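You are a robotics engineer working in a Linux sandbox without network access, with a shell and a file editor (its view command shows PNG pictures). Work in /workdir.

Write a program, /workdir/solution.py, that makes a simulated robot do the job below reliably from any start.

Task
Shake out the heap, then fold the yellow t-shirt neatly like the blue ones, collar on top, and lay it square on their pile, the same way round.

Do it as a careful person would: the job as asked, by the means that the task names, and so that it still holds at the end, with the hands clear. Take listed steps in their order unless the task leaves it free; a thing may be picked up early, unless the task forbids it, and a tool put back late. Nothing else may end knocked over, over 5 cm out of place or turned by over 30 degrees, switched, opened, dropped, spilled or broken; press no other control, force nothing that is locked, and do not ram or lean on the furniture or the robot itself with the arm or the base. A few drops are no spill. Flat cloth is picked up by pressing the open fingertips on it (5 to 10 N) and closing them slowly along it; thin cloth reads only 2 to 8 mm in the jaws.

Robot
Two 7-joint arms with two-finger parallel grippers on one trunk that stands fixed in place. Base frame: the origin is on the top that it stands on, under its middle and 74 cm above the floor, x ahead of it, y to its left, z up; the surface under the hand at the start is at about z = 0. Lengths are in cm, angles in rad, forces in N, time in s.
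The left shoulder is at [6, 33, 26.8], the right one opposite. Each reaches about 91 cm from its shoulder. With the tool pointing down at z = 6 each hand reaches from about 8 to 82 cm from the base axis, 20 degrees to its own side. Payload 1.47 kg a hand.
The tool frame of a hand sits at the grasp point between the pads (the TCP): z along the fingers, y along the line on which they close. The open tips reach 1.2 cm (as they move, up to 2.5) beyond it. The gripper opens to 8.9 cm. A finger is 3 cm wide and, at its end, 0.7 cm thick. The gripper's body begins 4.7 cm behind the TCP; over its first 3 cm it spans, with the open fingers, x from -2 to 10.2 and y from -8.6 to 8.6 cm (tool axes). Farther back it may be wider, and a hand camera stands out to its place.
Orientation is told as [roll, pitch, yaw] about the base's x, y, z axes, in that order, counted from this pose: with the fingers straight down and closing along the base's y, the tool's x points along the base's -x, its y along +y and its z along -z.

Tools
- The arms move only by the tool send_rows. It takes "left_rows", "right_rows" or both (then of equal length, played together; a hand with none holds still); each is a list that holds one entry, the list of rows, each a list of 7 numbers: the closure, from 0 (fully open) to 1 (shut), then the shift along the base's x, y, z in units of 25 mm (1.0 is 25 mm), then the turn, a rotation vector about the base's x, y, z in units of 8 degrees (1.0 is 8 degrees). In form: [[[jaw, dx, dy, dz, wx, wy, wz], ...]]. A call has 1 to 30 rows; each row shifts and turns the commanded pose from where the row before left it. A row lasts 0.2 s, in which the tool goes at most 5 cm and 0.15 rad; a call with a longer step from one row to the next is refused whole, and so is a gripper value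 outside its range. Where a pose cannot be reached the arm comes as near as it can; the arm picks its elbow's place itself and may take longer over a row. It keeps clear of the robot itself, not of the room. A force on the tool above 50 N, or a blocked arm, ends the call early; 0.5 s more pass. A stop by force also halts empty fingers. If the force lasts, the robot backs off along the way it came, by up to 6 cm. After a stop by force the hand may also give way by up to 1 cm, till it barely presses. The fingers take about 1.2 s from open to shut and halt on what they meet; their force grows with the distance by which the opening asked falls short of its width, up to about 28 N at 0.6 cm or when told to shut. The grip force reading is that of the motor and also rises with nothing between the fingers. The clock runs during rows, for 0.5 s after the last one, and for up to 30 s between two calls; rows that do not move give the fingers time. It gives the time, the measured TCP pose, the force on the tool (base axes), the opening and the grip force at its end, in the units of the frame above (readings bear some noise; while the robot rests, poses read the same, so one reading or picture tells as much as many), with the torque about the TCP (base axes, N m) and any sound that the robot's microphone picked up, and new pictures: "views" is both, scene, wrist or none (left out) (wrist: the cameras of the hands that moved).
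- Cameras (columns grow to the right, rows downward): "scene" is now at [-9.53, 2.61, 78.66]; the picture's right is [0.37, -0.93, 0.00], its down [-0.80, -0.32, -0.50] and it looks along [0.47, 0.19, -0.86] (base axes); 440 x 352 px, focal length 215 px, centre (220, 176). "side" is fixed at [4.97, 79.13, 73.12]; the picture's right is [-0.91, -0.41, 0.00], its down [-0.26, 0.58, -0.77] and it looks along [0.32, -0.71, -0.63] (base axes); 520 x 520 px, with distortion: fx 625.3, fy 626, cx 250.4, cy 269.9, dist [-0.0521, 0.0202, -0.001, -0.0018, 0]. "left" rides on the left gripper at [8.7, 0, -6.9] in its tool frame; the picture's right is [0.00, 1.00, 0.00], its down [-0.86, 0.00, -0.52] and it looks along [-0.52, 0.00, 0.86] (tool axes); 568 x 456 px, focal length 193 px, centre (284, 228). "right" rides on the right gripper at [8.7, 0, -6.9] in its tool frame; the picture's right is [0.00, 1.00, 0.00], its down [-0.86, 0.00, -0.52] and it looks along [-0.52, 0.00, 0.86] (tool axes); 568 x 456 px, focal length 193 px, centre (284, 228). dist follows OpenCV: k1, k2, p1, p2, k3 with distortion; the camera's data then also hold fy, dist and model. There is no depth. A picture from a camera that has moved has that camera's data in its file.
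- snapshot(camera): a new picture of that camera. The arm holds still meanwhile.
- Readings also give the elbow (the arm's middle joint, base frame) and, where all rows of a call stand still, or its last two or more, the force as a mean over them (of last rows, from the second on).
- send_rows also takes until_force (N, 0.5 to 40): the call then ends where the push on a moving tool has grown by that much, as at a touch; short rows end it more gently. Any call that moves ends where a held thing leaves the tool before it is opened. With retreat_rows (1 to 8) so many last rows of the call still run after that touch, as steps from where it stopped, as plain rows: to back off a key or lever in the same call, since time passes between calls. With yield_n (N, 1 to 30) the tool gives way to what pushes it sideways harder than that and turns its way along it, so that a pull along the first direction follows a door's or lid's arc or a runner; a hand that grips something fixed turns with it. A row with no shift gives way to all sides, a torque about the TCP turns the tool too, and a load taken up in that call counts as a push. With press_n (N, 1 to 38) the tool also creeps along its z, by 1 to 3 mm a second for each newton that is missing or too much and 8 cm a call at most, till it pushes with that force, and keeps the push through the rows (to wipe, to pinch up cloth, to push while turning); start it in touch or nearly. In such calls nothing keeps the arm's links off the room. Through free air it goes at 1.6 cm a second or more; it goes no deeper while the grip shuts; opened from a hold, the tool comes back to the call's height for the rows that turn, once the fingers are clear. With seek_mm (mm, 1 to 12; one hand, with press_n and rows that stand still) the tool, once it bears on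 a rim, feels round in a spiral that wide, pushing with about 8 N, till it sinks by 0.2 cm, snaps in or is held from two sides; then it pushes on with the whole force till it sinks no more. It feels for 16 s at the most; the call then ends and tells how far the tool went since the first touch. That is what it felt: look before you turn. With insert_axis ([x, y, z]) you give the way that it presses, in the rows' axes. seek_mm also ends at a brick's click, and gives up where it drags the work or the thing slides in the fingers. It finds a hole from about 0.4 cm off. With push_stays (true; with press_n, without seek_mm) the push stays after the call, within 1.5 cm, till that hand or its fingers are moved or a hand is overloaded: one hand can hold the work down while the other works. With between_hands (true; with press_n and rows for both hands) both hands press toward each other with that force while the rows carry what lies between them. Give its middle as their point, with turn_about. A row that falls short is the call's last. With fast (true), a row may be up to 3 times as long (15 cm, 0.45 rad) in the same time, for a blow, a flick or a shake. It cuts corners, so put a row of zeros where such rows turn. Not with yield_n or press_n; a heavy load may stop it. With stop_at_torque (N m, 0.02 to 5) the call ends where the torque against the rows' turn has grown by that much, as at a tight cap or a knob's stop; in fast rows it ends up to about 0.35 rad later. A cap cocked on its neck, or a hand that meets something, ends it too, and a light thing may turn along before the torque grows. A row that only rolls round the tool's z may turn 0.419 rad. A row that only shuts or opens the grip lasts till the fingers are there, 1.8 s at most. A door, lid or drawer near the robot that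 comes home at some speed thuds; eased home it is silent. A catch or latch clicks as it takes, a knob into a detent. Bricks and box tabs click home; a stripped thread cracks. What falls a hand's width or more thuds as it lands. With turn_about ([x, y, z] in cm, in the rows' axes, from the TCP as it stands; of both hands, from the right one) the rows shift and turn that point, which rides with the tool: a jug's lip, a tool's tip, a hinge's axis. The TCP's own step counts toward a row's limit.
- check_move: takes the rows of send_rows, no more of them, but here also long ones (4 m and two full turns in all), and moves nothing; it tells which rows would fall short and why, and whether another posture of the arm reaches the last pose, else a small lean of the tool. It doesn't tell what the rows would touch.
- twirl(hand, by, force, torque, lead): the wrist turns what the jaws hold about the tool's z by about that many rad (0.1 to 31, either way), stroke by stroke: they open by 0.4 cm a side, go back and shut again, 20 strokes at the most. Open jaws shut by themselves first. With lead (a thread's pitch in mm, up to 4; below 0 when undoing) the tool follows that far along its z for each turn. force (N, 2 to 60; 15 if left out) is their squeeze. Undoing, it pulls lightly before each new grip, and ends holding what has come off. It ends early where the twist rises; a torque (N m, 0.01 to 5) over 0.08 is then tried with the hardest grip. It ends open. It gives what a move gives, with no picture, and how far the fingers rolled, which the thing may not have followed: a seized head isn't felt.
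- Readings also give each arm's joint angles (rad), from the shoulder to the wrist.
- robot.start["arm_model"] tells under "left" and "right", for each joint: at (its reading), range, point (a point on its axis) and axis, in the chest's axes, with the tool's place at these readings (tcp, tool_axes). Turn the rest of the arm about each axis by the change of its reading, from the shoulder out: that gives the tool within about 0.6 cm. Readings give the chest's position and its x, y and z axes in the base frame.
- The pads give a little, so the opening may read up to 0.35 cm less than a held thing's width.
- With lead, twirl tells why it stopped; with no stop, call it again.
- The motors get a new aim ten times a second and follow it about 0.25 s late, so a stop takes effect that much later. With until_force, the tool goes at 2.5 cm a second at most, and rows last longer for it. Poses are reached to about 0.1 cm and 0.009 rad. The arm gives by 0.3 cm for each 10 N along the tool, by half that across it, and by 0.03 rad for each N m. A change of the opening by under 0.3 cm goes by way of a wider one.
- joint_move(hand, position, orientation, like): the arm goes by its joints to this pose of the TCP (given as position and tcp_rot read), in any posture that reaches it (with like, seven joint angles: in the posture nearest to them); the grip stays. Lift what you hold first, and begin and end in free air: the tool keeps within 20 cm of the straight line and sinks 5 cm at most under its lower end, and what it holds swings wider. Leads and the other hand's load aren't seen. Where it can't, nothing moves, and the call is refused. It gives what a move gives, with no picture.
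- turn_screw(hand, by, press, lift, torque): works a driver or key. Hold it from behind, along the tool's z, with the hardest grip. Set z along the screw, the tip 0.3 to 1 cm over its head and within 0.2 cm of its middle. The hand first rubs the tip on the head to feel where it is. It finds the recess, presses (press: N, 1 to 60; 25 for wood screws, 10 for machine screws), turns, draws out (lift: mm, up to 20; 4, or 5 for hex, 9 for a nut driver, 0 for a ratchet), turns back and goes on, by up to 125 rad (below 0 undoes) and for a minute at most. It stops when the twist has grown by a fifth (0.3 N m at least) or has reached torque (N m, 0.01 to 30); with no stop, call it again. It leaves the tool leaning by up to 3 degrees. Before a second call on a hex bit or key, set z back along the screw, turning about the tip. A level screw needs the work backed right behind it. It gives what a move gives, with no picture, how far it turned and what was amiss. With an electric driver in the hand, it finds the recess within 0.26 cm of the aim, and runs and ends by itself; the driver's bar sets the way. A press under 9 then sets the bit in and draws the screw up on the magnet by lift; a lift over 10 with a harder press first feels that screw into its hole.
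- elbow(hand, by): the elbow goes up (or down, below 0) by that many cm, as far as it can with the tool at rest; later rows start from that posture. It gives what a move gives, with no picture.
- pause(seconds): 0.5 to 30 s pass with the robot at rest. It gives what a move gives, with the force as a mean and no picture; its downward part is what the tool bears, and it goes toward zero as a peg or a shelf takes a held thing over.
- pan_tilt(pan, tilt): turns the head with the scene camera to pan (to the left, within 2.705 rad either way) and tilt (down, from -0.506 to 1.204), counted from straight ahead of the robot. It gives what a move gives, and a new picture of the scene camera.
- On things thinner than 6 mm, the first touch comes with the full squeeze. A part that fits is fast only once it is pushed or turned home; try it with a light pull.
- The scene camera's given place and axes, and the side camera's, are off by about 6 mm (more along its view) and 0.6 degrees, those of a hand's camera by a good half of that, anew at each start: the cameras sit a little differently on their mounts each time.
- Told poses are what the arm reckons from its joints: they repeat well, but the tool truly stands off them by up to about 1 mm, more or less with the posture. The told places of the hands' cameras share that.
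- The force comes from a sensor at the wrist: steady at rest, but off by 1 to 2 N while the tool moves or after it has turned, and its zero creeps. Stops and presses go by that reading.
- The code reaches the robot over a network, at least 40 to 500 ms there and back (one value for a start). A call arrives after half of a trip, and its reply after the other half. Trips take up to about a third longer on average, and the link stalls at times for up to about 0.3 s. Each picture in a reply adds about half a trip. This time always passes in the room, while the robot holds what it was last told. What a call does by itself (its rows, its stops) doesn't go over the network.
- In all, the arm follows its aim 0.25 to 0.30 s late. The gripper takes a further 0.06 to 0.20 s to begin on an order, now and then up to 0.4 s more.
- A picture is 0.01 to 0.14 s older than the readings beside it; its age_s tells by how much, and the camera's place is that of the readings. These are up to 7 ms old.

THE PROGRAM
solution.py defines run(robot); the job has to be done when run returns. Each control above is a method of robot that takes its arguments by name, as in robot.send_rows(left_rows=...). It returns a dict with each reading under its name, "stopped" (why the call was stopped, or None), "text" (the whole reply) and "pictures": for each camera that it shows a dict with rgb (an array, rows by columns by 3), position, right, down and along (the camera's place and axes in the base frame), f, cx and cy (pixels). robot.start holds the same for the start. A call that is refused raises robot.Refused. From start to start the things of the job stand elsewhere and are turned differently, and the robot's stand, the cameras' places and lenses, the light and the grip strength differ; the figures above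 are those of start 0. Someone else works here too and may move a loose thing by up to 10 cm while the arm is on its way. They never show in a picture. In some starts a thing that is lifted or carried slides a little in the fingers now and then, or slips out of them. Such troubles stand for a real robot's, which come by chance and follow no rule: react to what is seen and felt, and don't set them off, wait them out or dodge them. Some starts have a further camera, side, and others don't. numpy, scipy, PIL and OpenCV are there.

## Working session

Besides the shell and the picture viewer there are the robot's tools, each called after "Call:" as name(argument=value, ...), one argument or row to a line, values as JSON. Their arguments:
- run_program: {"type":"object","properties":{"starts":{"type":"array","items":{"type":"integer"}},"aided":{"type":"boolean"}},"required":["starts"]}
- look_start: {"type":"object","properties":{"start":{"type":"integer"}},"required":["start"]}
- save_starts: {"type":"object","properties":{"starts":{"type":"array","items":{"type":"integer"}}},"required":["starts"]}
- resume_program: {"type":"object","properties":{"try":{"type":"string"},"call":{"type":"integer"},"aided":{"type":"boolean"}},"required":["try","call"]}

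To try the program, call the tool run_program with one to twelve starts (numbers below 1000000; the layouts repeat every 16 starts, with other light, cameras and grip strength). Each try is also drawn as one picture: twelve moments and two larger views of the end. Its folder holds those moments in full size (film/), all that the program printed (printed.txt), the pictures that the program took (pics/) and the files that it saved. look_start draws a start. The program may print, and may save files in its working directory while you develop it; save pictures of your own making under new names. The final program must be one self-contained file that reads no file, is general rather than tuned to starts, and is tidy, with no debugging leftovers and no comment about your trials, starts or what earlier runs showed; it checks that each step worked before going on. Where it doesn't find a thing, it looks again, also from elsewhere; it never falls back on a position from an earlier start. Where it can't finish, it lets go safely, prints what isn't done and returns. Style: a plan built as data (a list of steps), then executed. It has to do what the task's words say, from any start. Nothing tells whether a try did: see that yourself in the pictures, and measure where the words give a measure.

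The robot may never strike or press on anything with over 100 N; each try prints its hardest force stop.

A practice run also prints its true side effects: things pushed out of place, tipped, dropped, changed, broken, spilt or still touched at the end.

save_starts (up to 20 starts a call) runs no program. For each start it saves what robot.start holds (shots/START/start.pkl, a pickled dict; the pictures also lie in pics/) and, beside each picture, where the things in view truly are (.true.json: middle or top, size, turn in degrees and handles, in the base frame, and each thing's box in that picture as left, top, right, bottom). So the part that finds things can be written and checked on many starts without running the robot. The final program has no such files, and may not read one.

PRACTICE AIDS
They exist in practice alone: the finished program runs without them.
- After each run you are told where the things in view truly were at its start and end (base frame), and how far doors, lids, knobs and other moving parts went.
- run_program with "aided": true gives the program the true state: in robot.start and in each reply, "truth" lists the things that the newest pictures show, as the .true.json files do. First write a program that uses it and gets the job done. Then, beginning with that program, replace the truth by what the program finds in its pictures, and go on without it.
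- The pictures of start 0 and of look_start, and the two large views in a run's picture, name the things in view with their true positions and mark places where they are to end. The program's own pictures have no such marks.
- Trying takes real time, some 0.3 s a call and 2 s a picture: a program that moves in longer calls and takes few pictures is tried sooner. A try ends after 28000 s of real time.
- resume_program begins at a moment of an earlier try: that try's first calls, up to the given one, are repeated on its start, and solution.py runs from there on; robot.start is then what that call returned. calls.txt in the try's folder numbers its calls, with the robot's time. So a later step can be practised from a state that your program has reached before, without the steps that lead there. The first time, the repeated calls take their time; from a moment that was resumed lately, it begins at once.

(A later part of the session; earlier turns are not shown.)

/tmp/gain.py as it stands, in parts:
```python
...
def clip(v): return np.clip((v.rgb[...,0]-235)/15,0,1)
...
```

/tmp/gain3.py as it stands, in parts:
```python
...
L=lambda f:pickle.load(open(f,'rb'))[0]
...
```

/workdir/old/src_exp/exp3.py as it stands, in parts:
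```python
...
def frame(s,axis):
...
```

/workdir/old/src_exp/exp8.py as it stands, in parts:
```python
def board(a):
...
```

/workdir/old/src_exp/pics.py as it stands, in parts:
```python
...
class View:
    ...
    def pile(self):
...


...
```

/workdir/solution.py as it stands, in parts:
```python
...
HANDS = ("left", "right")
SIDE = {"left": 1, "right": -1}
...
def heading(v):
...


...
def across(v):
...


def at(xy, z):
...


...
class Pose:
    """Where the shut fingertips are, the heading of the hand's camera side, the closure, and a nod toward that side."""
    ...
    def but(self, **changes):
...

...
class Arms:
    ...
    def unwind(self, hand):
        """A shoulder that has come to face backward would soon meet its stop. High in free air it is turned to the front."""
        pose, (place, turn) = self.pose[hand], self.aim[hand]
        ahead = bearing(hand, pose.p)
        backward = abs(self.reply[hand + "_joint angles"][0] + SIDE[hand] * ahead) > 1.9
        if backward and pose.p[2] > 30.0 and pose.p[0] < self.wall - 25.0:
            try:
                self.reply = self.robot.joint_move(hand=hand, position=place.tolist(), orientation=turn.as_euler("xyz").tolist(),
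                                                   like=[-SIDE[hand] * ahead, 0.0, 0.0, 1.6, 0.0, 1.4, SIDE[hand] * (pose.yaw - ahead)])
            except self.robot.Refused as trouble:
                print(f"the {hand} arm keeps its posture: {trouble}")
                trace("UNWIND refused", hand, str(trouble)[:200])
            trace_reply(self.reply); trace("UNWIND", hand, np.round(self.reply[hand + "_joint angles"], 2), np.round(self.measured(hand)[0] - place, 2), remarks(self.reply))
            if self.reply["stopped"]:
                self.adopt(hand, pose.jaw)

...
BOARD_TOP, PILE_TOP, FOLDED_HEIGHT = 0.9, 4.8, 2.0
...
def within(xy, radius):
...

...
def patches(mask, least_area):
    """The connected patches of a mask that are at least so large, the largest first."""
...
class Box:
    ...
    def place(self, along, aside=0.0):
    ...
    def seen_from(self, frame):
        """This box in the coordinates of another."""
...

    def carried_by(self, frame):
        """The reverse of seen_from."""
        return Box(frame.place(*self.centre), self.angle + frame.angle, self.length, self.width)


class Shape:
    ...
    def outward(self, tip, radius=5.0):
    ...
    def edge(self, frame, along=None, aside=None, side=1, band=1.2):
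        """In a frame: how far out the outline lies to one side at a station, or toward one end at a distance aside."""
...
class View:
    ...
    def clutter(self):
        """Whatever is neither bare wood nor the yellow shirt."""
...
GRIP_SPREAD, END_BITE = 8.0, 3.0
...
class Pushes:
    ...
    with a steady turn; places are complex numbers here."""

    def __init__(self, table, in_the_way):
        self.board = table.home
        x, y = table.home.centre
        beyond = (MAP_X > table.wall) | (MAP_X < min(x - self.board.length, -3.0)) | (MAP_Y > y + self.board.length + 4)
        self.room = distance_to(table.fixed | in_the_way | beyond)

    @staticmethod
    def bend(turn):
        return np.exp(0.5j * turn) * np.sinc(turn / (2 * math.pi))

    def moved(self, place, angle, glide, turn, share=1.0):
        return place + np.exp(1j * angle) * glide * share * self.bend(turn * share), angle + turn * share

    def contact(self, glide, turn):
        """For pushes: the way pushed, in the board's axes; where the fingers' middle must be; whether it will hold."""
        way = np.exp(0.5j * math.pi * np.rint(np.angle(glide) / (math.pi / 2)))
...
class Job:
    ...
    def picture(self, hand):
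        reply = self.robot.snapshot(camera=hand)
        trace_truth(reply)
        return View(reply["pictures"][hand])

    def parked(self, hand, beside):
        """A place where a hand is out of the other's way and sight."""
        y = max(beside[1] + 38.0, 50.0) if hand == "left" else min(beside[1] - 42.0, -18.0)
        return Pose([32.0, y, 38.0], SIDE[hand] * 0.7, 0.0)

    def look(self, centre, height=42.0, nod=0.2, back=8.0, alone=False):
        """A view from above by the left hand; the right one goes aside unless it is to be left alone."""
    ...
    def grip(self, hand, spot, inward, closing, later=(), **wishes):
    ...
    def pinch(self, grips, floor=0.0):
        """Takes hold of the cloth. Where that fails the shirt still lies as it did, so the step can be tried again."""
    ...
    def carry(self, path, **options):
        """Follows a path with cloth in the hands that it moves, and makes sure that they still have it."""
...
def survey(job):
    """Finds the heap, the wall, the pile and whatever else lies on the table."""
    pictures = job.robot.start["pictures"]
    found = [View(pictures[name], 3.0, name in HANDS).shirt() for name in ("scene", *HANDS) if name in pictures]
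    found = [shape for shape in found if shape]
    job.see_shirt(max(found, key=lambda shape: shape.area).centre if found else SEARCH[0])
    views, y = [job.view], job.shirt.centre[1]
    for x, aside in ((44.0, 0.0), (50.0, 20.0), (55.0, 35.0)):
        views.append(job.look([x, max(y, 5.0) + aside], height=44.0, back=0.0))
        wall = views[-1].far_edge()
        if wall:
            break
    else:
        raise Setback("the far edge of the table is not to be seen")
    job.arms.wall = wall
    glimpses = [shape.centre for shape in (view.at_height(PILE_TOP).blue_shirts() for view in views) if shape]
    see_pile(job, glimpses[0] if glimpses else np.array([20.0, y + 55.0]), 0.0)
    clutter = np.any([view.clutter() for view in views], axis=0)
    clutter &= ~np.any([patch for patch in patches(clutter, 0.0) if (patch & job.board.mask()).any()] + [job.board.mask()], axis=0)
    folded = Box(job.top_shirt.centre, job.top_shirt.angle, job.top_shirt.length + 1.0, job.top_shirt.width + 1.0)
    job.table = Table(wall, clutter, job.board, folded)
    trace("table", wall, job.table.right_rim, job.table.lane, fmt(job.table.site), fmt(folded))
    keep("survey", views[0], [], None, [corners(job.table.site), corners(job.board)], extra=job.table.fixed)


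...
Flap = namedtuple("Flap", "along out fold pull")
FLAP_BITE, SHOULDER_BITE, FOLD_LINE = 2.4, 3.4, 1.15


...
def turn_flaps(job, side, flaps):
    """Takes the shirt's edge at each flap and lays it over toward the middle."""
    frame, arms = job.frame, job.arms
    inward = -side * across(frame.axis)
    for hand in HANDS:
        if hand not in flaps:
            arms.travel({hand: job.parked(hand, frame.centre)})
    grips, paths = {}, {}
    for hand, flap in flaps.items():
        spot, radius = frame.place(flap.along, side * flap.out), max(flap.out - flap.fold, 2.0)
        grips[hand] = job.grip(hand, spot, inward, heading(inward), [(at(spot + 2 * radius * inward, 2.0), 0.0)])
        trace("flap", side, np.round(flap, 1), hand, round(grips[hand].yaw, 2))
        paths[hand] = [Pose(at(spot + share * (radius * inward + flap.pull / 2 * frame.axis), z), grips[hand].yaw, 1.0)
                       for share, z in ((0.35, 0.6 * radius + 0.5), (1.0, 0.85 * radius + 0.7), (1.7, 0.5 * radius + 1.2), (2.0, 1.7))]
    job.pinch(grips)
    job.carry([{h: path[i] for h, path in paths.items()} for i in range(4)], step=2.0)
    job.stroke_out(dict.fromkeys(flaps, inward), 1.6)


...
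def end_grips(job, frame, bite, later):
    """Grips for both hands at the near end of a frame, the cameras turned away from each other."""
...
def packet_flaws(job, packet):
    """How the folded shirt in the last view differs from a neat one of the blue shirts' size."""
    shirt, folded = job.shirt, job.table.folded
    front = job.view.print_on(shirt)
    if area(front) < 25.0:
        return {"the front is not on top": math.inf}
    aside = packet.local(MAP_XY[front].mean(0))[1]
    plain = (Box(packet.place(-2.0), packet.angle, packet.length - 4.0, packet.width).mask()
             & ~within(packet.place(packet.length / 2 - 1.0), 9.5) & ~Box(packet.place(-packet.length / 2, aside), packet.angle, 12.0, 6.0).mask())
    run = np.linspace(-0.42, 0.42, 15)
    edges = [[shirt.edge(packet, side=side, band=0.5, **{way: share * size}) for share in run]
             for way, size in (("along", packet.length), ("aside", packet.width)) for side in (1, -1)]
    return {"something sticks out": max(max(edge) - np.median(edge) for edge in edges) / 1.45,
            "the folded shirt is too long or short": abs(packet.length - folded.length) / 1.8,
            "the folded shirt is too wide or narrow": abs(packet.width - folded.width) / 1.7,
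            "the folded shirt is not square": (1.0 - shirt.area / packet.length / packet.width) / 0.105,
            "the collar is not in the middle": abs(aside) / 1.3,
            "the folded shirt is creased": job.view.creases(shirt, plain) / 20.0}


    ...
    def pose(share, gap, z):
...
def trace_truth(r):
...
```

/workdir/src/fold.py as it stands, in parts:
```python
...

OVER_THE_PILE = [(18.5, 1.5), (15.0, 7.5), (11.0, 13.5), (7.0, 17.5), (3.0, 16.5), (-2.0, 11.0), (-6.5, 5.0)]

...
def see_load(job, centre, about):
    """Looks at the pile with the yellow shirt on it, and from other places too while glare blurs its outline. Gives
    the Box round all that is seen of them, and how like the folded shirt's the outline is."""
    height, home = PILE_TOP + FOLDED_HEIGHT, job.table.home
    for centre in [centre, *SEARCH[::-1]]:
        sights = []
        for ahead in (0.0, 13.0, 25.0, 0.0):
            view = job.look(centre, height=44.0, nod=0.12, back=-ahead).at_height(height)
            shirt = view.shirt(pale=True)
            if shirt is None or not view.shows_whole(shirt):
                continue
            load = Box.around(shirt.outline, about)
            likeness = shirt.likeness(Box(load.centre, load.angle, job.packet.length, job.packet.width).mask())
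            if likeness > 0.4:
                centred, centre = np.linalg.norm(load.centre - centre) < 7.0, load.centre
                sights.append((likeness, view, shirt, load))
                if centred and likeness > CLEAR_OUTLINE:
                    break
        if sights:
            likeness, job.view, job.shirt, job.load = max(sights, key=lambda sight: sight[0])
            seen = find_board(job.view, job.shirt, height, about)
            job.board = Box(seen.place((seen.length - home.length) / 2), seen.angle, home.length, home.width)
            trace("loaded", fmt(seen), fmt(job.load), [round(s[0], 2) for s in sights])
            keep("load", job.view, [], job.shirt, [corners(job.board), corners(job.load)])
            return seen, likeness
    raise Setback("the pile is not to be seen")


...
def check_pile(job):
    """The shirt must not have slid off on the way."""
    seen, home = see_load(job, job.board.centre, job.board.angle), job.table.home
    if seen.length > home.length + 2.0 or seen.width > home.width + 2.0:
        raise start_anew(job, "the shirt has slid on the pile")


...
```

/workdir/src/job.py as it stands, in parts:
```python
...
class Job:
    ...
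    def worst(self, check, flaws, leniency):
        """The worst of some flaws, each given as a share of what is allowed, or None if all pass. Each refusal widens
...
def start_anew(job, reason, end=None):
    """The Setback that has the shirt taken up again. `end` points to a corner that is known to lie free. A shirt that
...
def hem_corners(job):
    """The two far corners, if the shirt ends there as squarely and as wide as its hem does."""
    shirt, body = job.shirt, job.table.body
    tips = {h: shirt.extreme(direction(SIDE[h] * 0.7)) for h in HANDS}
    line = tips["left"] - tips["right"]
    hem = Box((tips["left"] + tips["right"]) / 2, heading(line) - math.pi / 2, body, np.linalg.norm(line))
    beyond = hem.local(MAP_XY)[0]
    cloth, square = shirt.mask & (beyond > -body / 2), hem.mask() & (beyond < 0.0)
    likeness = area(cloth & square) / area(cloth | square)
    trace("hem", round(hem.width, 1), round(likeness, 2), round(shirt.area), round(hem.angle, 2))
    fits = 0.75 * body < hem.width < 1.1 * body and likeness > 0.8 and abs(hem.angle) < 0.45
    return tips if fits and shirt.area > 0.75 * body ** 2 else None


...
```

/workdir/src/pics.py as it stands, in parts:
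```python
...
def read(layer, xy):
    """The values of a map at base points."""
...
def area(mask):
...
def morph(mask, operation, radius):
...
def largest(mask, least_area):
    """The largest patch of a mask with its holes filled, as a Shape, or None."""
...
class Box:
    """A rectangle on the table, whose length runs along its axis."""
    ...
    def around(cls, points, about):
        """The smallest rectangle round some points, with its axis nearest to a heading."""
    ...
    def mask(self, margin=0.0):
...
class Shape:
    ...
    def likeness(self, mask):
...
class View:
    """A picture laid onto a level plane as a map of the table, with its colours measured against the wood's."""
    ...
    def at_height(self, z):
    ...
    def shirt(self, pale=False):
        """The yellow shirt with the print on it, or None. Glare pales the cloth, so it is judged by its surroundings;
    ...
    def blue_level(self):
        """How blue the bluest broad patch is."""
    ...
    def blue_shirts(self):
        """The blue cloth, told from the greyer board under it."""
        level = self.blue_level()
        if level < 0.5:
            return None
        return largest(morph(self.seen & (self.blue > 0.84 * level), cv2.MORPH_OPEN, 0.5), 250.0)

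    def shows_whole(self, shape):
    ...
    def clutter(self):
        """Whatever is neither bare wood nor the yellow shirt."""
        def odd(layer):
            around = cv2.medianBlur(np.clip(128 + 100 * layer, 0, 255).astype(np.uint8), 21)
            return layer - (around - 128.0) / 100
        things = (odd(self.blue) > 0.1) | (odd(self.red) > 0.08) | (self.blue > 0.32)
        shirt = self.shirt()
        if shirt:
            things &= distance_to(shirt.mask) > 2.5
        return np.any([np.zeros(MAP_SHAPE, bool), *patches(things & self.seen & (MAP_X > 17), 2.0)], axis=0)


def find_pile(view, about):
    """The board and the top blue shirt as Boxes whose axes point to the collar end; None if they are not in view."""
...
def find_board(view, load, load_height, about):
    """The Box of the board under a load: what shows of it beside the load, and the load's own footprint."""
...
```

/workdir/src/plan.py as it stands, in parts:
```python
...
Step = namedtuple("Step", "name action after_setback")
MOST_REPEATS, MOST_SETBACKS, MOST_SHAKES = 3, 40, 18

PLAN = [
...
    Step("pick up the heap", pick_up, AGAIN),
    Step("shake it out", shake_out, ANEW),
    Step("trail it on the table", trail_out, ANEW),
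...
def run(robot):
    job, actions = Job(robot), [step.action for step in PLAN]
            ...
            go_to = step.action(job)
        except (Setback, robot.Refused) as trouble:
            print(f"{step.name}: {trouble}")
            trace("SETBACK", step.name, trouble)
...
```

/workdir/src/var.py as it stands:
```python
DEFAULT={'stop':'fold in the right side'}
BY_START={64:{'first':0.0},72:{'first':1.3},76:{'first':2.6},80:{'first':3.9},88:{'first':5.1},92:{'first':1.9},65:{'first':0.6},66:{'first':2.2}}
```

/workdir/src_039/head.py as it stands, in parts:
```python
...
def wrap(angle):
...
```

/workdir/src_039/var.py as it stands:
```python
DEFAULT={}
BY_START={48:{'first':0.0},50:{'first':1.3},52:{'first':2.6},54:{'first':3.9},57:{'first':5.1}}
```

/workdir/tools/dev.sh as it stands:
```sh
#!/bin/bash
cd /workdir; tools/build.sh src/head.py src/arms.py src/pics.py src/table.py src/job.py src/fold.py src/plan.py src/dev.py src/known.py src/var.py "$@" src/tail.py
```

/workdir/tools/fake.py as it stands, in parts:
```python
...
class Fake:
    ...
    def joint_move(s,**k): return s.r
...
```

View /workdir/view/a.png

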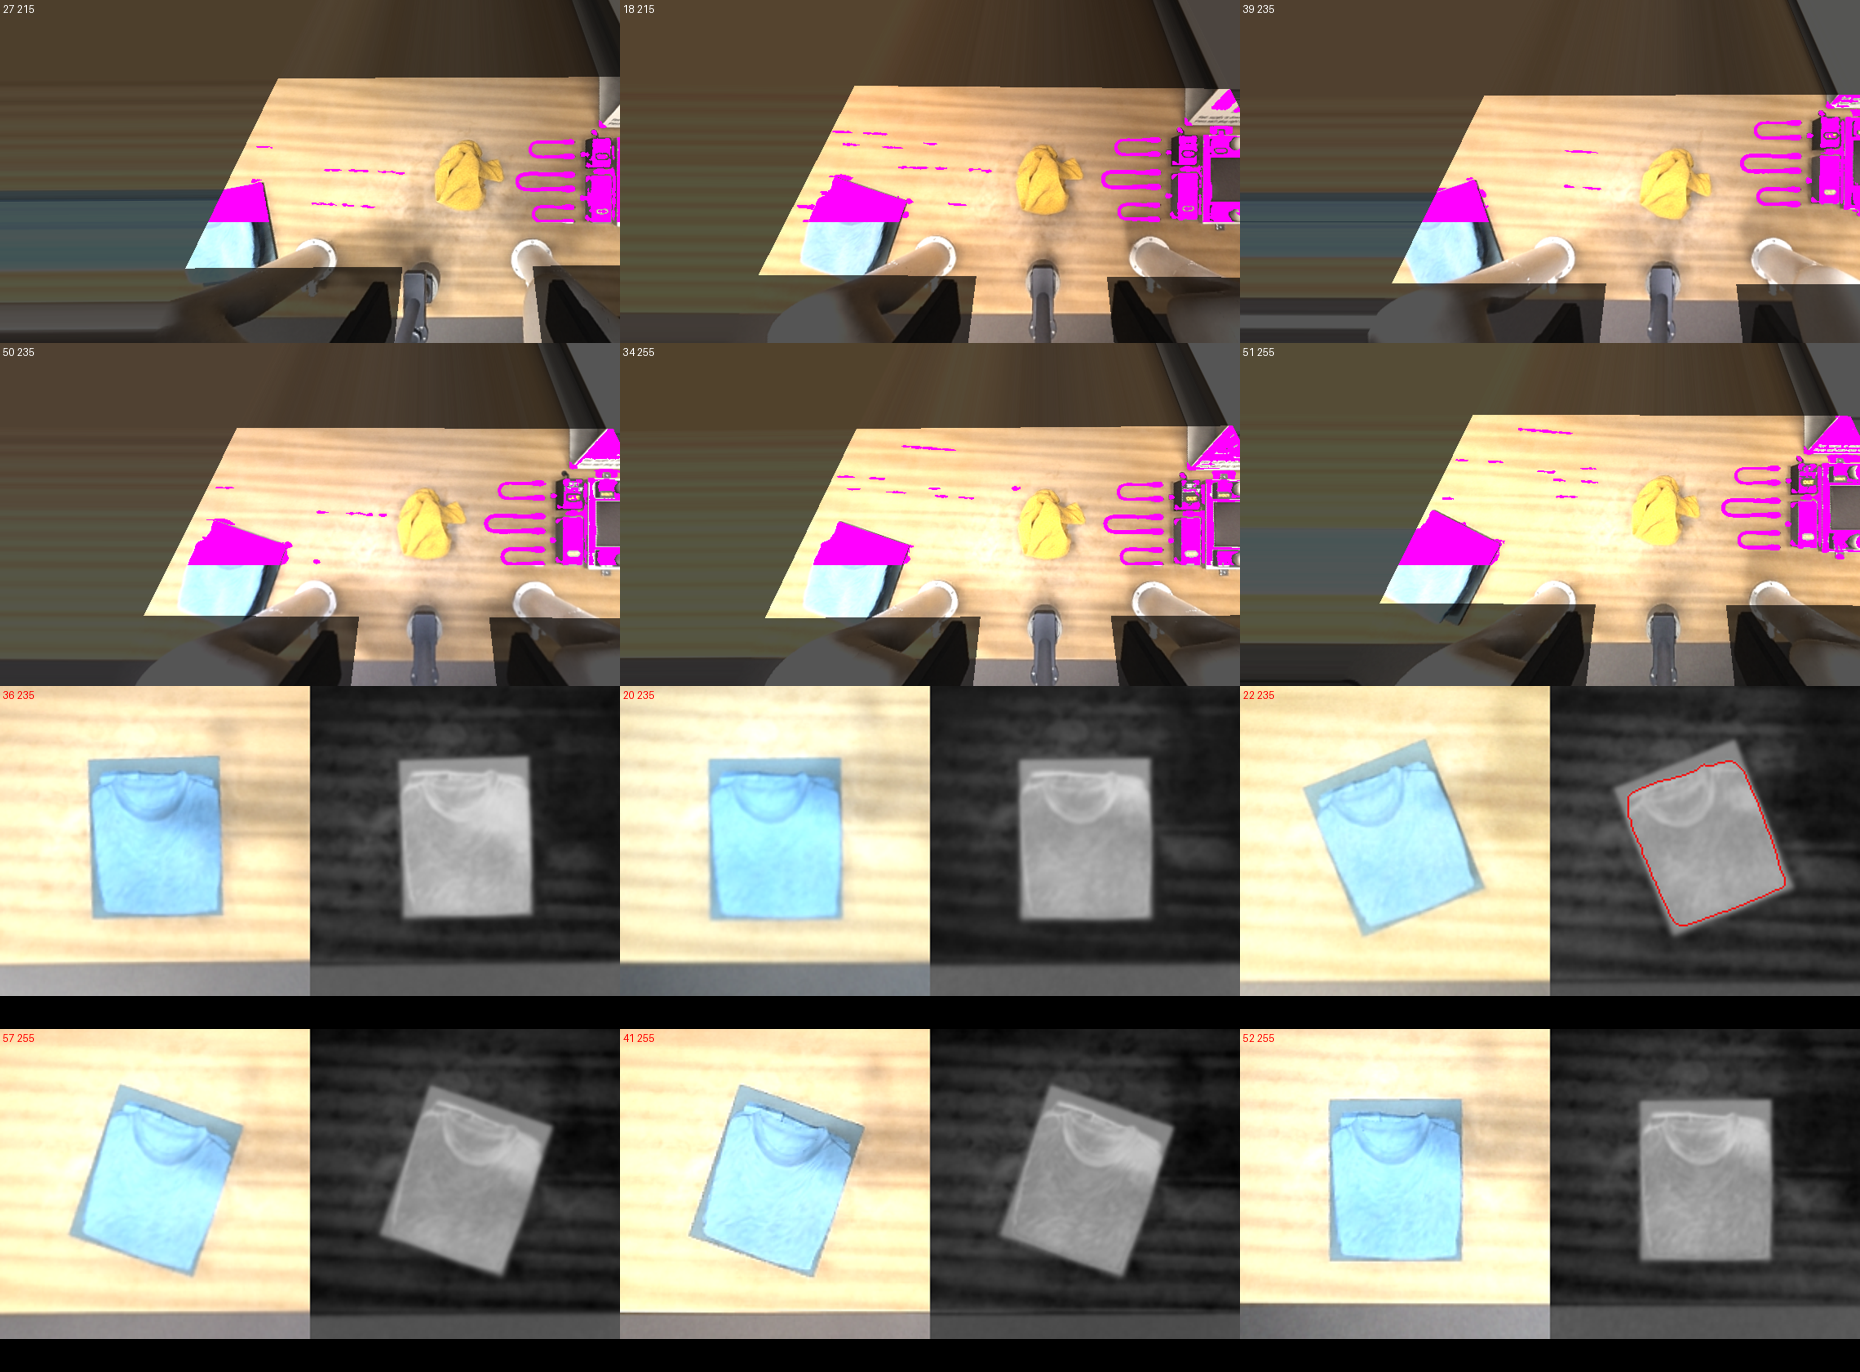

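```bash
cd /workdir; cat > /tmp/ed.py <<'E'
def sub(f,a,b):
    s=open(f).read(); assert s.count(a)==1,(f,a,s.count(a)); open(f,'w').write(s.replace(a,b))
P='src/pics.py'
sub(P,'''        """The blue cloth, told from the greyer board under it."""
        level = self.blue_level()
        if level < 0.5:
            return None
        return largest(morph(self.seen & (self.blue > 0.84 * level), cv2.MORPH_OPEN, 0.5), 250.0)
''','''        """The blue cloth, told from the board under it by being bluer or, where it is overexposed, brighter."""
        level = self.blue_level()
        if level < 0.5:
            return None
        bright = (self.blue > 0.6 * level) & (self.rgb[..., 2] > 245)
        cloth = self.blue > 0.84 * level
        if area(self.seen & bright) > 200.0:
            cloth = bright | (self.blue > 0.95 * level) | (cloth & (self.rgb[..., 2] > 225))
        return largest(morph(self.seen & cloth, cv2.MORPH_OPEN, 0.5), 250.0)
''')
sub(P,'''        things = (odd(self.blue) > 0.1) | (odd(self.red) > 0.08) | (self.blue > 0.32)
''','''        burnt = cv2.dilate(np.float32(self.rgb[..., 0] > 250), np.ones((15, 15)))
        things = (odd(self.blue) > 0.1 + 0.1 * burnt) | (odd(self.red) > 0.08 + 0.12 * burnt) | (self.blue > 0.32 + 0.15 * burnt)
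''')
F='src/fold.py'
sub(F,'OVER_THE_PILE = [','CLEAR_OUTLINE = 0.88\nOVER_THE_PILE = [')
sub(F,'''    seen, home = see_load(job, job.board.centre, job.board.angle), job.table.home
    if seen.length > home.length + 2.0 or seen.width > home.width + 2.0:
        raise start_anew(job, "the shirt has slid on the pile")
''','''    (seen, likeness), home = see_load(job, job.board.centre, job.board.angle), job.table.home
    allowed = 2.0 if likeness > CLEAR_OUTLINE else 4.0
    flaw = job.worst("pile", {"the shirt has slid on the pile": max(seen.length - home.length, seen.width - home.width) / allowed}, 1.0)
    if flaw:
        raise start_anew(job, flaw)
''')
sub('src/job.py','''    cloth, square = shirt.mask & (beyond > -body / 2), hem.mask() & (beyond < 0.0)
''','''    cloth, square = shirt.mask & (beyond > -body / 2), hem.mask() & (beyond < 0.0)
''')
E
python3 /tmp/ed.py; tools/dev.sh; time timeout 550 python3 /tmp/gain3.py | grep -E '^(pile|rim)'
```

```text
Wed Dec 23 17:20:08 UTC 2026
pile 0 72 []
pile 215 72 []
pile 235 72 [(3.3, '22'), (1.0, '20'), (0.9, '41'), (0.9, '19'), (0.9, '19')]
pile 255 72 [(3.5, '22'), (3.4, '54'), (3.3, '50'), (3.0, '41'), (2.0, '20'), (1.8, '39'), (1.4, '46'), (1.3, '47'), (1.3, '47'), (1.0, '44')]
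rim 0 36 []
rim 215 36 []
rim 235 36 []
rim 255 36 []
real	1m14.578s
user	2m14.341s
sys	0m3.952s
```

```bash
cd /workdir; cat > /tmp/gain5.py <<'E'
import sys; sys.path.insert(0,'/tmp')
from gain3 import *
def mk(lo,hi,third):
    def f(self):
        level=self.blue_level()
        if level<0.5: return None
        bright=(self.blue>0.6*level)&(self.rgb[...,2]>lo); cloth=self.blue>0.84*level
        if S.area(self.seen&bright)>200: cloth=bright|(self.blue>hi*level)|(cloth&(self.rgb[...,2]>third))
        return S.largest(S.morph(self.seen&cloth,cv2.MORPH_OPEN,0.5),250.0)
    return f
VAR=[(245,.95,225),(250,.95,300),(252,.92,300),(252,1.0,300),(250,1.0,240),(252,.95,245)]
def two(d):
    out=collections.defaultdict(list); fs=sorted(glob.glob(d+'/v*_pile.pkl'))
    for f in fs[:1]:
        p=L(f); r=O.find_pile(O.View(p),0.0); v=O.View(p,4.8); out['b']=np.median(v.rgb[r[1].mask(-2)],0)[2]
        for red in (215,235,255):
            w=S.View(bright(p,red))
            for k in VAR:
                S.View.blue_shirts=mk(*k); n=S.find_pile(w,0.0)
                out[k,red].append(99 if n is None else max(max(np.abs(a.centre-b.centre).max(),abs(a.length-b.length),abs(a.width-b.width),abs(S.wrap(a.angle-b.angle))*15) for a,b in zip(r,n)))
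    return d,out
R=Pool(2).map(two,[d for d in sorted(glob.glob('/workdir/runs/0*_start*')) if any('/'+k in d for k in('029','031','039','041'))])
print(sorted(int(o['b']) for d,o in R))
for k in VAR:
    print(k,*[(red,[round(float(e),1) for e in sorted([e for d,o in R for e in o[k,red]])[::-1] if e>0.7]) for red in(215,235,255)])
E
time timeout 400 python3 /tmp/gain5.py
```

```text
[153, 160, 160, 164, 164, 166, 168, 170, 172, 173, 175, 175, 176, 178, 178, 179, 181, 183, 187, 188, 188, 189, 189, 191, 192, 193, 195, 203, 205, 205, 205, 207, 207, 212, 212, 212, 215, 217, 217, 222, 227, 229, 246, 253]
(245, 0.95, 225) (215, [0.8]) (235, [3.3, 1.0, 0.9]) (255, [3.5, 3.4, 3.3, 2.0, 1.3, 1.0, 0.8, 0.7, 0.7])
(250, 0.95, 300) (215, [0.8, 0.8, 0.8, 0.7]) (235, [3.3, 0.8, 0.8, 0.8]) (255, [3.5, 3.2, 3.2, 1.0, 1.0, 0.9, 0.8, 0.8])
(252, 0.92, 300) (215, []) (235, [3.3, 0.8]) (255, [3.4, 3.3, 3.2, 0.8, 0.8])
(252, 1.0, 300) (215, [99.0, 99.0, 99.0, 4.5, 1.2, 0.8, 0.7]) (235, [99.0, 3.3, 1.4, 1.4, 1.3, 1.2, 1.2, 1.0, 0.9, 0.9, 0.8]) (255, [99.0, 99.0, 3.4, 3.2, 3.2, 1.4, 1.1, 0.9, 0.9, 0.8, 0.8])
(250, 1.0, 240) (215, [99.0, 1.2, 1.1, 1.1, 0.7]) (235, [99.0, 3.3, 0.8, 0.8, 0.7]) (255, [3.5, 3.4, 3.2, 1.8, 0.9, 0.9, 0.9, 0.9])
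(252, 0.95, 245) (215, [0.8]) (235, [3.3, 0.8]) (255, [3.3, 3.3, 3.2, 1.5, 0.9, 0.9, 0.7])
real	0m31.880s
user	0m53.492s
sys	0m2.264s
```

```bash
cd /workdir; cat > /tmp/ed.py <<'E'
def sub(f,a,b):
    s=open(f).read(); assert s.count(a)==1,(f,a,s.count(a)); open(f,'w').write(s.replace(a,b))
P='src/pics.py'
sub(P,'''        bright = (self.blue > 0.6 * level) & (self.rgb[..., 2] > 245)
        cloth = self.blue > 0.84 * level
        if area(self.seen & bright) > 200.0:
            cloth = bright | (self.blue > 0.95 * level) | (cloth & (self.rgb[..., 2] > 225))
''','''        burnt = self.seen & (self.blue > 0.6 * level) & (self.rgb[..., 2] > 252)
        cloth = burnt | (self.blue > 0.92 * level) if area(burnt) > 200.0 else self.blue > 0.84 * level
''')
F='src/fold.py'
s=open(F).read()
a=s.index('        sights = []'); b=s.index('            seen = find_board(job.view')
s=s[:a]+'''        sights = []
        for ahead in (0.0, 13.0, 25.0, 0.0):
            view = job.look(centre, height=44.0, nod=0.12, back=-ahead).at_height(height)
            shirt = view.shirt(pale=True)
            if shirt is None:
                continue
            load = Box.around(shirt.outline, about)
            sights.append(Sight(shirt.likeness(Box(load.centre, load.angle, job.packet.length, job.packet.width).mask()), view, shirt, load))
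            best = max(sights, key=lambda sight: sight.likeness)
            if best.likeness > CLEAR_OUTLINE and np.linalg.norm(best.load.centre - centre) < 7.0:
                break
            centre = best.load.centre
        if sights:
            likeness, job.view, job.shirt, job.load = best
'''+s[b:]
s=s.replace('CLEAR_OUTLINE = 0.88\n','Sight = namedtuple("Sight", "likeness view shirt load")\nCLEAR_OUTLINE = 0.88\n')
open(F,'w').write(s)
sub('src/plan.py','3, 40, 18','3, 40, 20')
sub('src/plan.py','''        except (Setback, robot.Refused) as trouble:
            print(f"{step''','''        except (Setback, ValueError, robot.Refused) as trouble:
            print(f"{step''')
E
python3 /tmp/ed.py; cat > tools/final.py <<'E'
import re,subprocess
s=''.join(open(f'/workdir/src/{n}.py').read() for n in('doc','head','arms','pics','table','job','fold','plan'))
s=s.replace('''        reply = self.robot.snapshot(camera=hand)
        trace_truth(reply)
        return View(reply["pictures"][hand])''','''        return View(self.robot.snapshot(camera=hand)["pictures"][hand])''')
s=''.join(l for l in s.splitlines(True) if not re.match(r'\s*(trace|trace_reply|trace_truth|keep|checkpoint)\(|\s*index = resume\(',l))
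s=re.sub(r'\n+(# -{20,} )',r'\n\n\n\1',s).rstrip('\n')+'\n'
open('/workdir/solution.py','w').write(s)
import ast
t=ast.parse(s); names={n.id for n in ast.walk(t) if isinstance(n,ast.Name) and isinstance(n.ctx,ast.Load)}|{n.attr for n in ast.walk(t) if isinstance(n,ast.Attribute) and isinstance(n.ctx,ast.Load)}
for n in ast.walk(t):
    if isinstance(n,(ast.FunctionDef,ast.ClassDef)) and n.name not in names and not n.name.startswith('__'): print('unused def',n.name)
    if isinstance(n,ast.Attribute) and isinstance(n.ctx,ast.Store) and n.attr not in names: print('unused attr',n.attr)
    if isinstance(n,ast.FunctionDef):
        load={m.id for m in ast.walk(n) if isinstance(m,ast.Name) and isinstance(m.ctx,ast.Load)}
        for v in {m.id for m in ast.walk(n) if isinstance(m,ast.Name) and isinstance(m.ctx,ast.Store)}|{a.arg for a in n.args.args}:
            if v not in load and v!='_': print('unused in',n.name,v)
for n in t.body:
    if isinstance(n,ast.Assign):
        for m in ast.walk(n):
            if isinstance(m,ast.Name) and isinstance(m.ctx,ast.Store) and m.id not in names: print('unused const',m.id)
import builtins
defined={n.name for n in ast.walk(t) if isinstance(n,(ast.FunctionDef,ast.ClassDef))}|{n.id for n in ast.walk(t) if isinstance(n,ast.Name) and isinstance(n.ctx,ast.Store)}|{n.arg for n in ast.walk(t) if isinstance(n,ast.arg)}|{a.asname or a.name for n in ast.walk(t) if isinstance(n,(ast.Import,ast.ImportFrom)) for a in n.names}|{n.name for n in ast.walk(t) if isinstance(n,ast.ExceptHandler)}|set(dir(builtins))
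print('undefined',{n.id for n in ast.walk(t) if isinstance(n,ast.Name)}-defined)
print(len(s.splitlines()),'lines; long:',[i+1 for i,l in enumerate(s.splitlines()) if len(l)>130])
E
cat > src/doc.py <<'E'
"""Shakes out the yellow t-shirt, folds it like the blue ones and lays it on their pile.

The shirt is shaken out by one corner, spread with both hands until it lies flat on its front, folded in at both sides
and then across. The pile lies beyond the right hand's reach, so its board is pushed up to the folded shirt, loaded with
both hands and pushed back. The steps are listed in PLAN, at the end. Lengths are in cm, angles in rad, forces in N.
"""
E
echo 'DEFAULT={}' > src/var.py; tools/dev.sh; N=400 timeout 550 python3 tools/dry.py | grep -E '^(STEP|SETBACK|FAIL|loaded|JUDGE pile|cpu)' | tail -12; python3 tools/final.py
```

```text
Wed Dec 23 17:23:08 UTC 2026
STEP fold in the left side @218 r9
STEP fold the collar end over @220 r9
STEP see that it is folded neatly @228 r9
STEP bring the pile up to it @230 r9
STEP lay it on the pile @239 r12
STEP see that it lies square on the pile @249 r12
loaded <31.1 5.8 -12.0deg 26.0x24.4> <30.3 6.0 -15.5deg 24.1x24.6> [0.93]
STEP put the pile back @251 r12
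STEP see that it still lies on the pile @258 r13
loaded <31.1 5.8 -12.0deg 26.0x24.4> <30.3 6.0 -15.5deg 24.1x24.6> [0.93, 0.93]
JUDGE pile 0 {'t has slid on the pile': 0.77}
cpu 13.450879573822021
unused def carried_by
unused in parked self
undefined set()
1567 lines; long: [274, 561, 719, 944, 1059, 1087, 1147, 1156, 1208, 1226, 1278, 1281, 1300, 1406, 1409, 1421, 1438, 1463, 1477]
```

```bash
cd /workdir; awk 'length>130{print NR": "$0}' solution.py; grep -n 'PERSIST\|ANEW' solution.py | head -5; sed -n '/^def way_on/,$p' solution.py
```

```text
274:                                                    like=[-SIDE[hand] * ahead, 0.0, 0.0, 1.6, 0.0, 1.4, SIDE[hand] * (pose.yaw - ahead)])
561:     creases = morph(shirts.mask, cv2.MORPH_ERODE, 1.5) * np.clip(cv2.GaussianBlur(top.light, (0, 0), 4) - top.light - 0.02, 0, None)
719:         quarters, lengths, skews, bends = grid(np.arange(4), [3, 6, 10, 14, 19, 25, 33, 42, 52], [-0.22, 0, 0.22], [-0.018, -0.009, 0, 0.009, 0.018])
944:     clutter &= ~np.any([patch for patch in patches(clutter, 0.0) if (patch & job.board.mask()).any()] + [job.board.mask()], axis=0)
1059:     job.pinch({"left": job.grip("left", tip - 2.0 * job.shirt.outward(tip), -out, heading(out) + math.pi / 2, later, strictness=0.5)})
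1087:     right, left = sorted((shirt.outline[np.argmax(side * aside - 0.27 * along - 100.0 * barred)] for side in (1, -1)), key=lambda tip: tip[1])
1147:     waist = min(shirt.edge(frame, along=u, side=side, band=0.4) for u in np.linspace(0.0, 0.43, 8) * frame.length for side in sides)
1156:               "the shirt lies out of place": max(np.linalg.norm(frame.centre - site.centre) / 3.5, abs(frame.angle - site.angle) / 0.14)}
1208:         flaps[far] = Flap(along[corner] - 2.0, out - FLAP_BITE, half - (0.3 if side < 0 else 1.0), min(frame.length / 2 - along[corner], 2.2))
1226:                        for share, z in ((0.35, 0.6 * radius + 0.5), (1.0, 0.85 * radius + 0.7), (1.7, 0.5 * radius + 1.2), (2.0, 1.7))]
1278:     grips = end_grips(job, frame, SHOULDER_BITE, lambda h: [(at(frame.place(frame.length / 2 - 5.0, SIDE[h] * GRIP_SPREAD), 2.0), 0.0)])
1281:     job.carry([{h: Pose(at(frame.place(FOLD_LINE + share * radii[h], SIDE[h] * (GRIP_SPREAD + 0.2)), rise * radii[h] + 2.2), grips[h].yaw, 1.0)
1300:              & ~within(packet.place(packet.length / 2 - 1.0), 9.5) & ~Box(packet.place(-packet.length / 2, aside), packet.angle, 12.0, 6.0).mask())
1406:     grips = end_grips(job, packet, np.clip(5.2 - gap, 3.2, 4.4), lambda h: [(at(top.place(end, SIDE[h] * GRIP_SPREAD), 7.0), turn)])
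1409:     job.carry([{h: Pose(at(top.place(along, SIDE[h] * (GRIP_SPREAD + 0.2)), PILE_TOP + rise), grips[h].yaw + turn, 1.0) for h in HANDS}
1421:                                 "the shirt lies off the pile": off.max() / 2.2, "the shirt lies askew": abs(load.angle) / 0.13}, 0.1)
1438:             sights.append(Sight(shirt.likeness(Box(load.centre, load.angle, job.packet.length, job.packet.width).mask()), view, shirt, load))
1463:     flaw = job.worst("pile", {"the shirt has slid on the pile": max(seen.length - home.length, seen.width - home.width) / allowed}, 1.0)
1477:             job.carry([{hand: job.arms.pose[hand].but(p=at(place, z))} for place, z in ((spot, 42.0), (aside, 42.0), (aside, 14.0))])
742:ANEW, AGAIN, PERSIST = "from the heap", "the same step again, a few times", "the same step again"
1491:    Step("look over the table", survey, PERSIST),
1492:    Step("have the pile out of the way", make_room, PERSIST),
1494:    Step("shake it out", shake_out, ANEW),
1495:    Step("trail it on the table", trail_out, ANEW),
def way_on(step, trouble, repeats):
    """What follows a setback: ANEW, AGAIN or an earlier step's action."""
    way = getattr(trouble, "go_to", None) or step.after_setback
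    if way not in (AGAIN, PERSIST):
        return way
    return AGAIN if step.after_setback == PERSIST or (repeats < MOST_REPEATS and step.action is not take_lowest) else ANEW


def recover(job, step, way):
    """Brings the hands into a safe state and tells with which step to go on. A hand that still holds the shirt up
    goes on to shake it out."""
    arms = job.arms
    holding = [hand for hand in (job.holder, OTHER[job.holder]) if arms.holds(hand)]
    if way == ANEW and holding and not job.pile_out and step.action is not shake_out:
        job.holder, job.lays = holding[0], 0
        free = OTHER[job.holder]
        arms.follow([arms.shifted([free], jaw=0.3)], touching=True)
        arms.travel({free: job.parked(free, hanging_place(job))})
        return shake_out
    job.put_down(HANDS)
    if way == ANEW:
        return start_anew(job, "").go_to
    return step.action if way == AGAIN else way


def give_up(job):
    """Lets go, and puts the pile back if it is away."""
    for action in (lambda: job.put_down(HANDS), lambda: job.pile_out and return_pile(job)):
        try:
            action()
        except (Setback, job.robot.Refused) as trouble:
            print(f"while stopping: {trouble}")


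def run(robot):
    job, actions = Job(robot), [step.action for step in PLAN]
    index, repeats, counts = 0, 0, Counter()
    while index < len(PLAN) and counts[Setback] <= MOST_SETBACKS and counts[shake_out] <= MOST_SHAKES:
        step = PLAN[index]
        counts[step.action] += 1
        try:
            go_to = step.action(job)
        except (Setback, ValueError, robot.Refused) as trouble:
            print(f"{step.name}: {trouble}")
            counts[Setback] += 1
            try:
                go_to = recover(job, step, way_on(step, trouble, repeats))
            except (Setback, robot.Refused) as worse:
                print(f"could not recover: {worse}")
                go_to = make_room if step.after_setback == ANEW else step.action
        repeats = repeats + 1 if go_to is step.action else 0
        index = actions.index(go_to) if go_to else index + 1
    if index < len(PLAN):
        give_up(job)
        print("not done: " + "; ".join(step.name for step in PLAN[index:]))
```

```bash
cd /workdir; cat > /tmp/ed.py <<'E'
def sub(f,a,b):
    f='src/'+f+'.py'; s=open(f).read(); assert s.count(a)==1,(f,a,s.count(a)); open(f,'w').write(s.replace(a,b))
sub('arms','''            try:
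                self.reply = self.robot.joint_move(hand=hand, position=place.tolist(), orientation=turn.as_euler("xyz").tolist(),
                                                   like=[-SIDE[hand] * ahead, 0.0, 0.0, 1.6, 0.0, 1.4, SIDE[hand] * (pose.yaw - ahead)])
''','''            posture = [-SIDE[hand] * ahead, 0.0, 0.0, 1.6, 0.0, 1.4, SIDE[hand] * (pose.yaw - ahead)]
            try:
                self.reply = self.robot.joint_move(hand=hand, position=place.tolist(),
                                                   orientation=turn.as_euler("xyz").tolist(), like=posture)
''')
sub('pics','''
    def carried_by(self, frame):
        """The reverse of seen_from."""
        return Box(frame.place(*self.centre), self.angle + frame.angle, self.length, self.width)
''','')
sub('pics','''    creases = morph(shirts.mask, cv2.MORPH_ERODE, 1.5) * np.clip(cv2.GaussianBlur(top.light, (0, 0), 4) - top.light - 0.02, 0, None)
''','''    shadows = np.clip(cv2.GaussianBlur(top.light, (0, 0), 4) - top.light - 0.02, 0, None)
    creases = morph(shirts.mask, cv2.MORPH_ERODE, 1.5) * shadows
''')
sub('table','[3, 6, 10, 14, 19, 25, 33, 42, 52], [-0.22, 0, 0.22], [-0.018','[3, 6, 10, 14, 19, 25, 33, 42, 52],\n                                               [-0.22, 0, 0.22], [-0.018')
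sub('job','''    clutter = np.any([view.clutter() for view in views], axis=0)
    clutter &= ~np.any([patch for patch in patches(clutter, 0.0) if (patch & job.board.mask()).any()] + [job.board.mask()], axis=0)
''','''    clutter, board = np.any([view.clutter() for view in views], axis=0), job.board.mask()
    clutter &= ~np.any([patch for patch in patches(clutter, 0.0) if (patch & board).any()] + [board], axis=0)
''')
sub('job','''    job.pinch({"left": job.grip("left", tip - 2.0 * job.shirt.outward(tip), -out, heading(out) + math.pi / 2, later, strictness=0.5)})
''','''    spot = tip - 2.0 * job.shirt.outward(tip)
    job.pinch({"left": job.grip("left", spot, -out, heading(out) + math.pi / 2, later, strictness=0.5)})
''')
sub('job','''    right, left = sorted((shirt.outline[np.argmax(side * aside - 0.27 * along - 100.0 * barred)] for side in (1, -1)), key=lambda tip: tip[1])
''','''    tips = [shirt.outline[np.argmax(side * aside - 0.27 * along - 100.0 * barred)] for side in (1, -1)]
    right, left = sorted(tips, key=lambda tip: tip[1])
''')
sub('job','''    waist = min(shirt.edge(frame, along=u, side=side, band=0.4) for u in np.linspace(0.0, 0.43, 8) * frame.length for side in sides)
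''','''    stations = np.linspace(0.0, 0.43, 8) * frame.length
    waist = min(shirt.edge(frame, along=u, side=side, band=0.4) for u in stations for side in sides)
''')
sub('job','''              "the shirt lies out of place": max(np.linalg.norm(frame.centre - site.centre) / 3.5, abs(frame.angle - site.angle) / 0.14)}
''','''              "the shirt lies out of place": np.linalg.norm(frame.centre - site.centre) / 3.5,
              "the shirt lies turned": abs(frame.angle - site.angle) / 0.14}
''')
sub('job','''    def parked(self, hand, beside):''','''    @staticmethod
    def parked(hand, beside):''')
sub('fold','''        flaps[far] = Flap(along[corner] - 2.0, out - FLAP_BITE, half - (0.3 if side < 0 else 1.0), min(frame.length / 2 - along[corner], 2.2))
''','''        pull = min(frame.length / 2 - along[corner], 2.2)
        flaps[far] = Flap(along[corner] - 2.0, out - FLAP_BITE, half - (0.3 if side < 0 else 1.0), pull)
''')
sub('fold','''        paths[hand] = [Pose(at(spot + share * (radius * inward + flap.pull / 2 * frame.axis), z), grips[hand].yaw, 1.0)
                       for share, z in ((0.35, 0.6 * radius + 0.5), (1.0, 0.85 * radius + 0.7), (1.7, 0.5 * radius + 1.2), (2.0, 1.7))]
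''','''        arc = ((0.35, 0.6 * radius + 0.5), (1.0, 0.85 * radius + 0.7), (1.7, 0.5 * radius + 1.2), (2.0, 1.7))
        paths[hand] = [Pose(at(spot + share * (radius * inward + flap.pull / 2 * frame.axis), z), grips[hand].yaw, 1.0)
                       for share, z in arc]
''')
sub('fold','''    grips = end_grips(job, frame, SHOULDER_BITE, lambda h: [(at(frame.place(frame.length / 2 - 5.0, SIDE[h] * GRIP_SPREAD), 2.0), 0.0)])
''','''    grips = end_grips(job, frame, SHOULDER_BITE,
                      lambda h: [(at(frame.place(frame.length / 2 - 5.0, SIDE[h] * GRIP_SPREAD), 2.0), 0.0)])
''')
sub('fold','''    job.carry([{h: Pose(at(frame.place(FOLD_LINE + share * radii[h], SIDE[h] * (GRIP_SPREAD + 0.2)), rise * radii[h] + 2.2), grips[h].yaw, 1.0)
                for h in HANDS} for share, rise in ((-0.7, 0.27), (0.0, 0.38), (0.7, 0.24), (1.0, 0.0))], step=3.0)
''','''    job.carry([{h: Pose(at(frame.place(FOLD_LINE + share * radii[h], SIDE[h] * TAUT_SPREAD), rise * radii[h] + 2.2),
                        grips[h].yaw, 1.0) for h in HANDS} for share, rise in OVER_THE_HEM], step=3.0)
''')
sub('fold','FLAP_BITE, SHOULDER_BITE, FOLD_LINE = 2.4, 3.4, 1.15\n','FLAP_BITE, SHOULDER_BITE, FOLD_LINE, TAUT_SPREAD = 2.4, 3.4, 1.15, GRIP_SPREAD + 0.2\nOVER_THE_HEM = [(-0.7, 0.27), (0.0, 0.38), (0.7, 0.24), (1.0, 0.0)]\n')
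sub('fold','''    plain = (Box(packet.place(-2.0), packet.angle, packet.length - 4.0, packet.width).mask()
             & ~within(packet.place(packet.length / 2 - 1.0), 9.5) & ~Box(packet.place(-packet.length / 2, aside), packet.angle, 12.0, 6.0).mask())
''','''    collar = within(packet.place(packet.length / 2 - 1.0), 9.5)
    stripes = Box(packet.place(-packet.length / 2, aside), packet.angle, 12.0, 6.0).mask()
    plain = Box(packet.place(-2.0), packet.angle, packet.length - 4.0, packet.width).mask() & ~collar & ~stripes
''')
sub('fold','''    grips = end_grips(job, packet, np.clip(5.2 - gap, 3.2, 4.4), lambda h: [(at(top.place(end, SIDE[h] * GRIP_SPREAD), 7.0), turn)])
''','''    grips = end_grips(job, packet, np.clip(5.2 - gap, 3.2, 4.4),
                      lambda h: [(at(top.place(end, SIDE[h] * GRIP_SPREAD), 7.0), turn)])
''')
sub('fold','SIDE[h] * (GRIP_SPREAD + 0.2)), PILE_TOP + rise)','SIDE[h] * TAUT_SPREAD), PILE_TOP + rise)')
sub('fold','''"the shirt lies off the pile": off.max() / 2.2, "the shirt lies askew"''','''"the shirt lies off the pile": off.max() / 2.2,
                                "the shirt lies askew"''')
sub('fold','''            sights.append(Sight(shirt.likeness(Box(load.centre, load.angle, job.packet.length, job.packet.width).mask()), view, shirt, load))
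''','''            expected = Box(load.centre, load.angle, job.packet.length, job.packet.width)
            sights.append(Sight(shirt.likeness(expected.mask()), view, shirt, load))
''')
sub('fold','''    flaw = job.worst("pile", {"the shirt has slid on the pile": max(seen.length - home.length, seen.width - home.width) / allowed}, 1.0)
''','''    overhang = max(seen.length - home.length, seen.width - home.width)
    flaw = job.worst("pile", {"the shirt has slid on the pile": overhang / allowed}, 1.0)
''')
sub('fold','''            job.carry([{hand: job.arms.pose[hand].but(p=at(place, z))} for place, z in ((spot, 42.0), (aside, 42.0), (aside, 14.0))])
''','''            job.carry([{hand: job.arms.pose[hand].but(p=p)} for p in (at(spot, 42.0), at(aside, 42.0), at(aside, 14.0))])
''')
E
python3 /tmp/ed.py; tools/dev.sh; N=400 timeout 550 python3 tools/dry.py | grep -E '^(STEP|SETBACK|FAIL|JUDGE pile|cpu)' | awk '{printf "%s %s | ",$2,$NF}'; echo; python3 tools/final.py; grep -nE 'trace|keep\(|V\[|V\.|open\(' solution.py; cp solution.py final_a.py; cp -r src src_final_a
```

```text
look r0 | have r1 | pick r1 | shake r1 | trail r1 | take r1 | lay r1 | lay r1 | lay r1 | see r2 | fold r2 | fold r2 | fold r3 | see r3 | bring r3 | lay r6 | see r6 | see test | have r6 | pick r7 | shake r8 | trail r8 | pick r8 | shake r8 | trail r8 | take r8 | lay r8 | lay r8 | lay r8 | see r9 | fold r9 | fold r9 | fold r9 | see r9 | bring r9 | lay r12 | see r12 | put r12 | see r13 | pile 0.77} | 13.66592288017273 13.66592288017273 | 
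undefined set()
1580 lines; long: []
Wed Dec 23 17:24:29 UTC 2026
```

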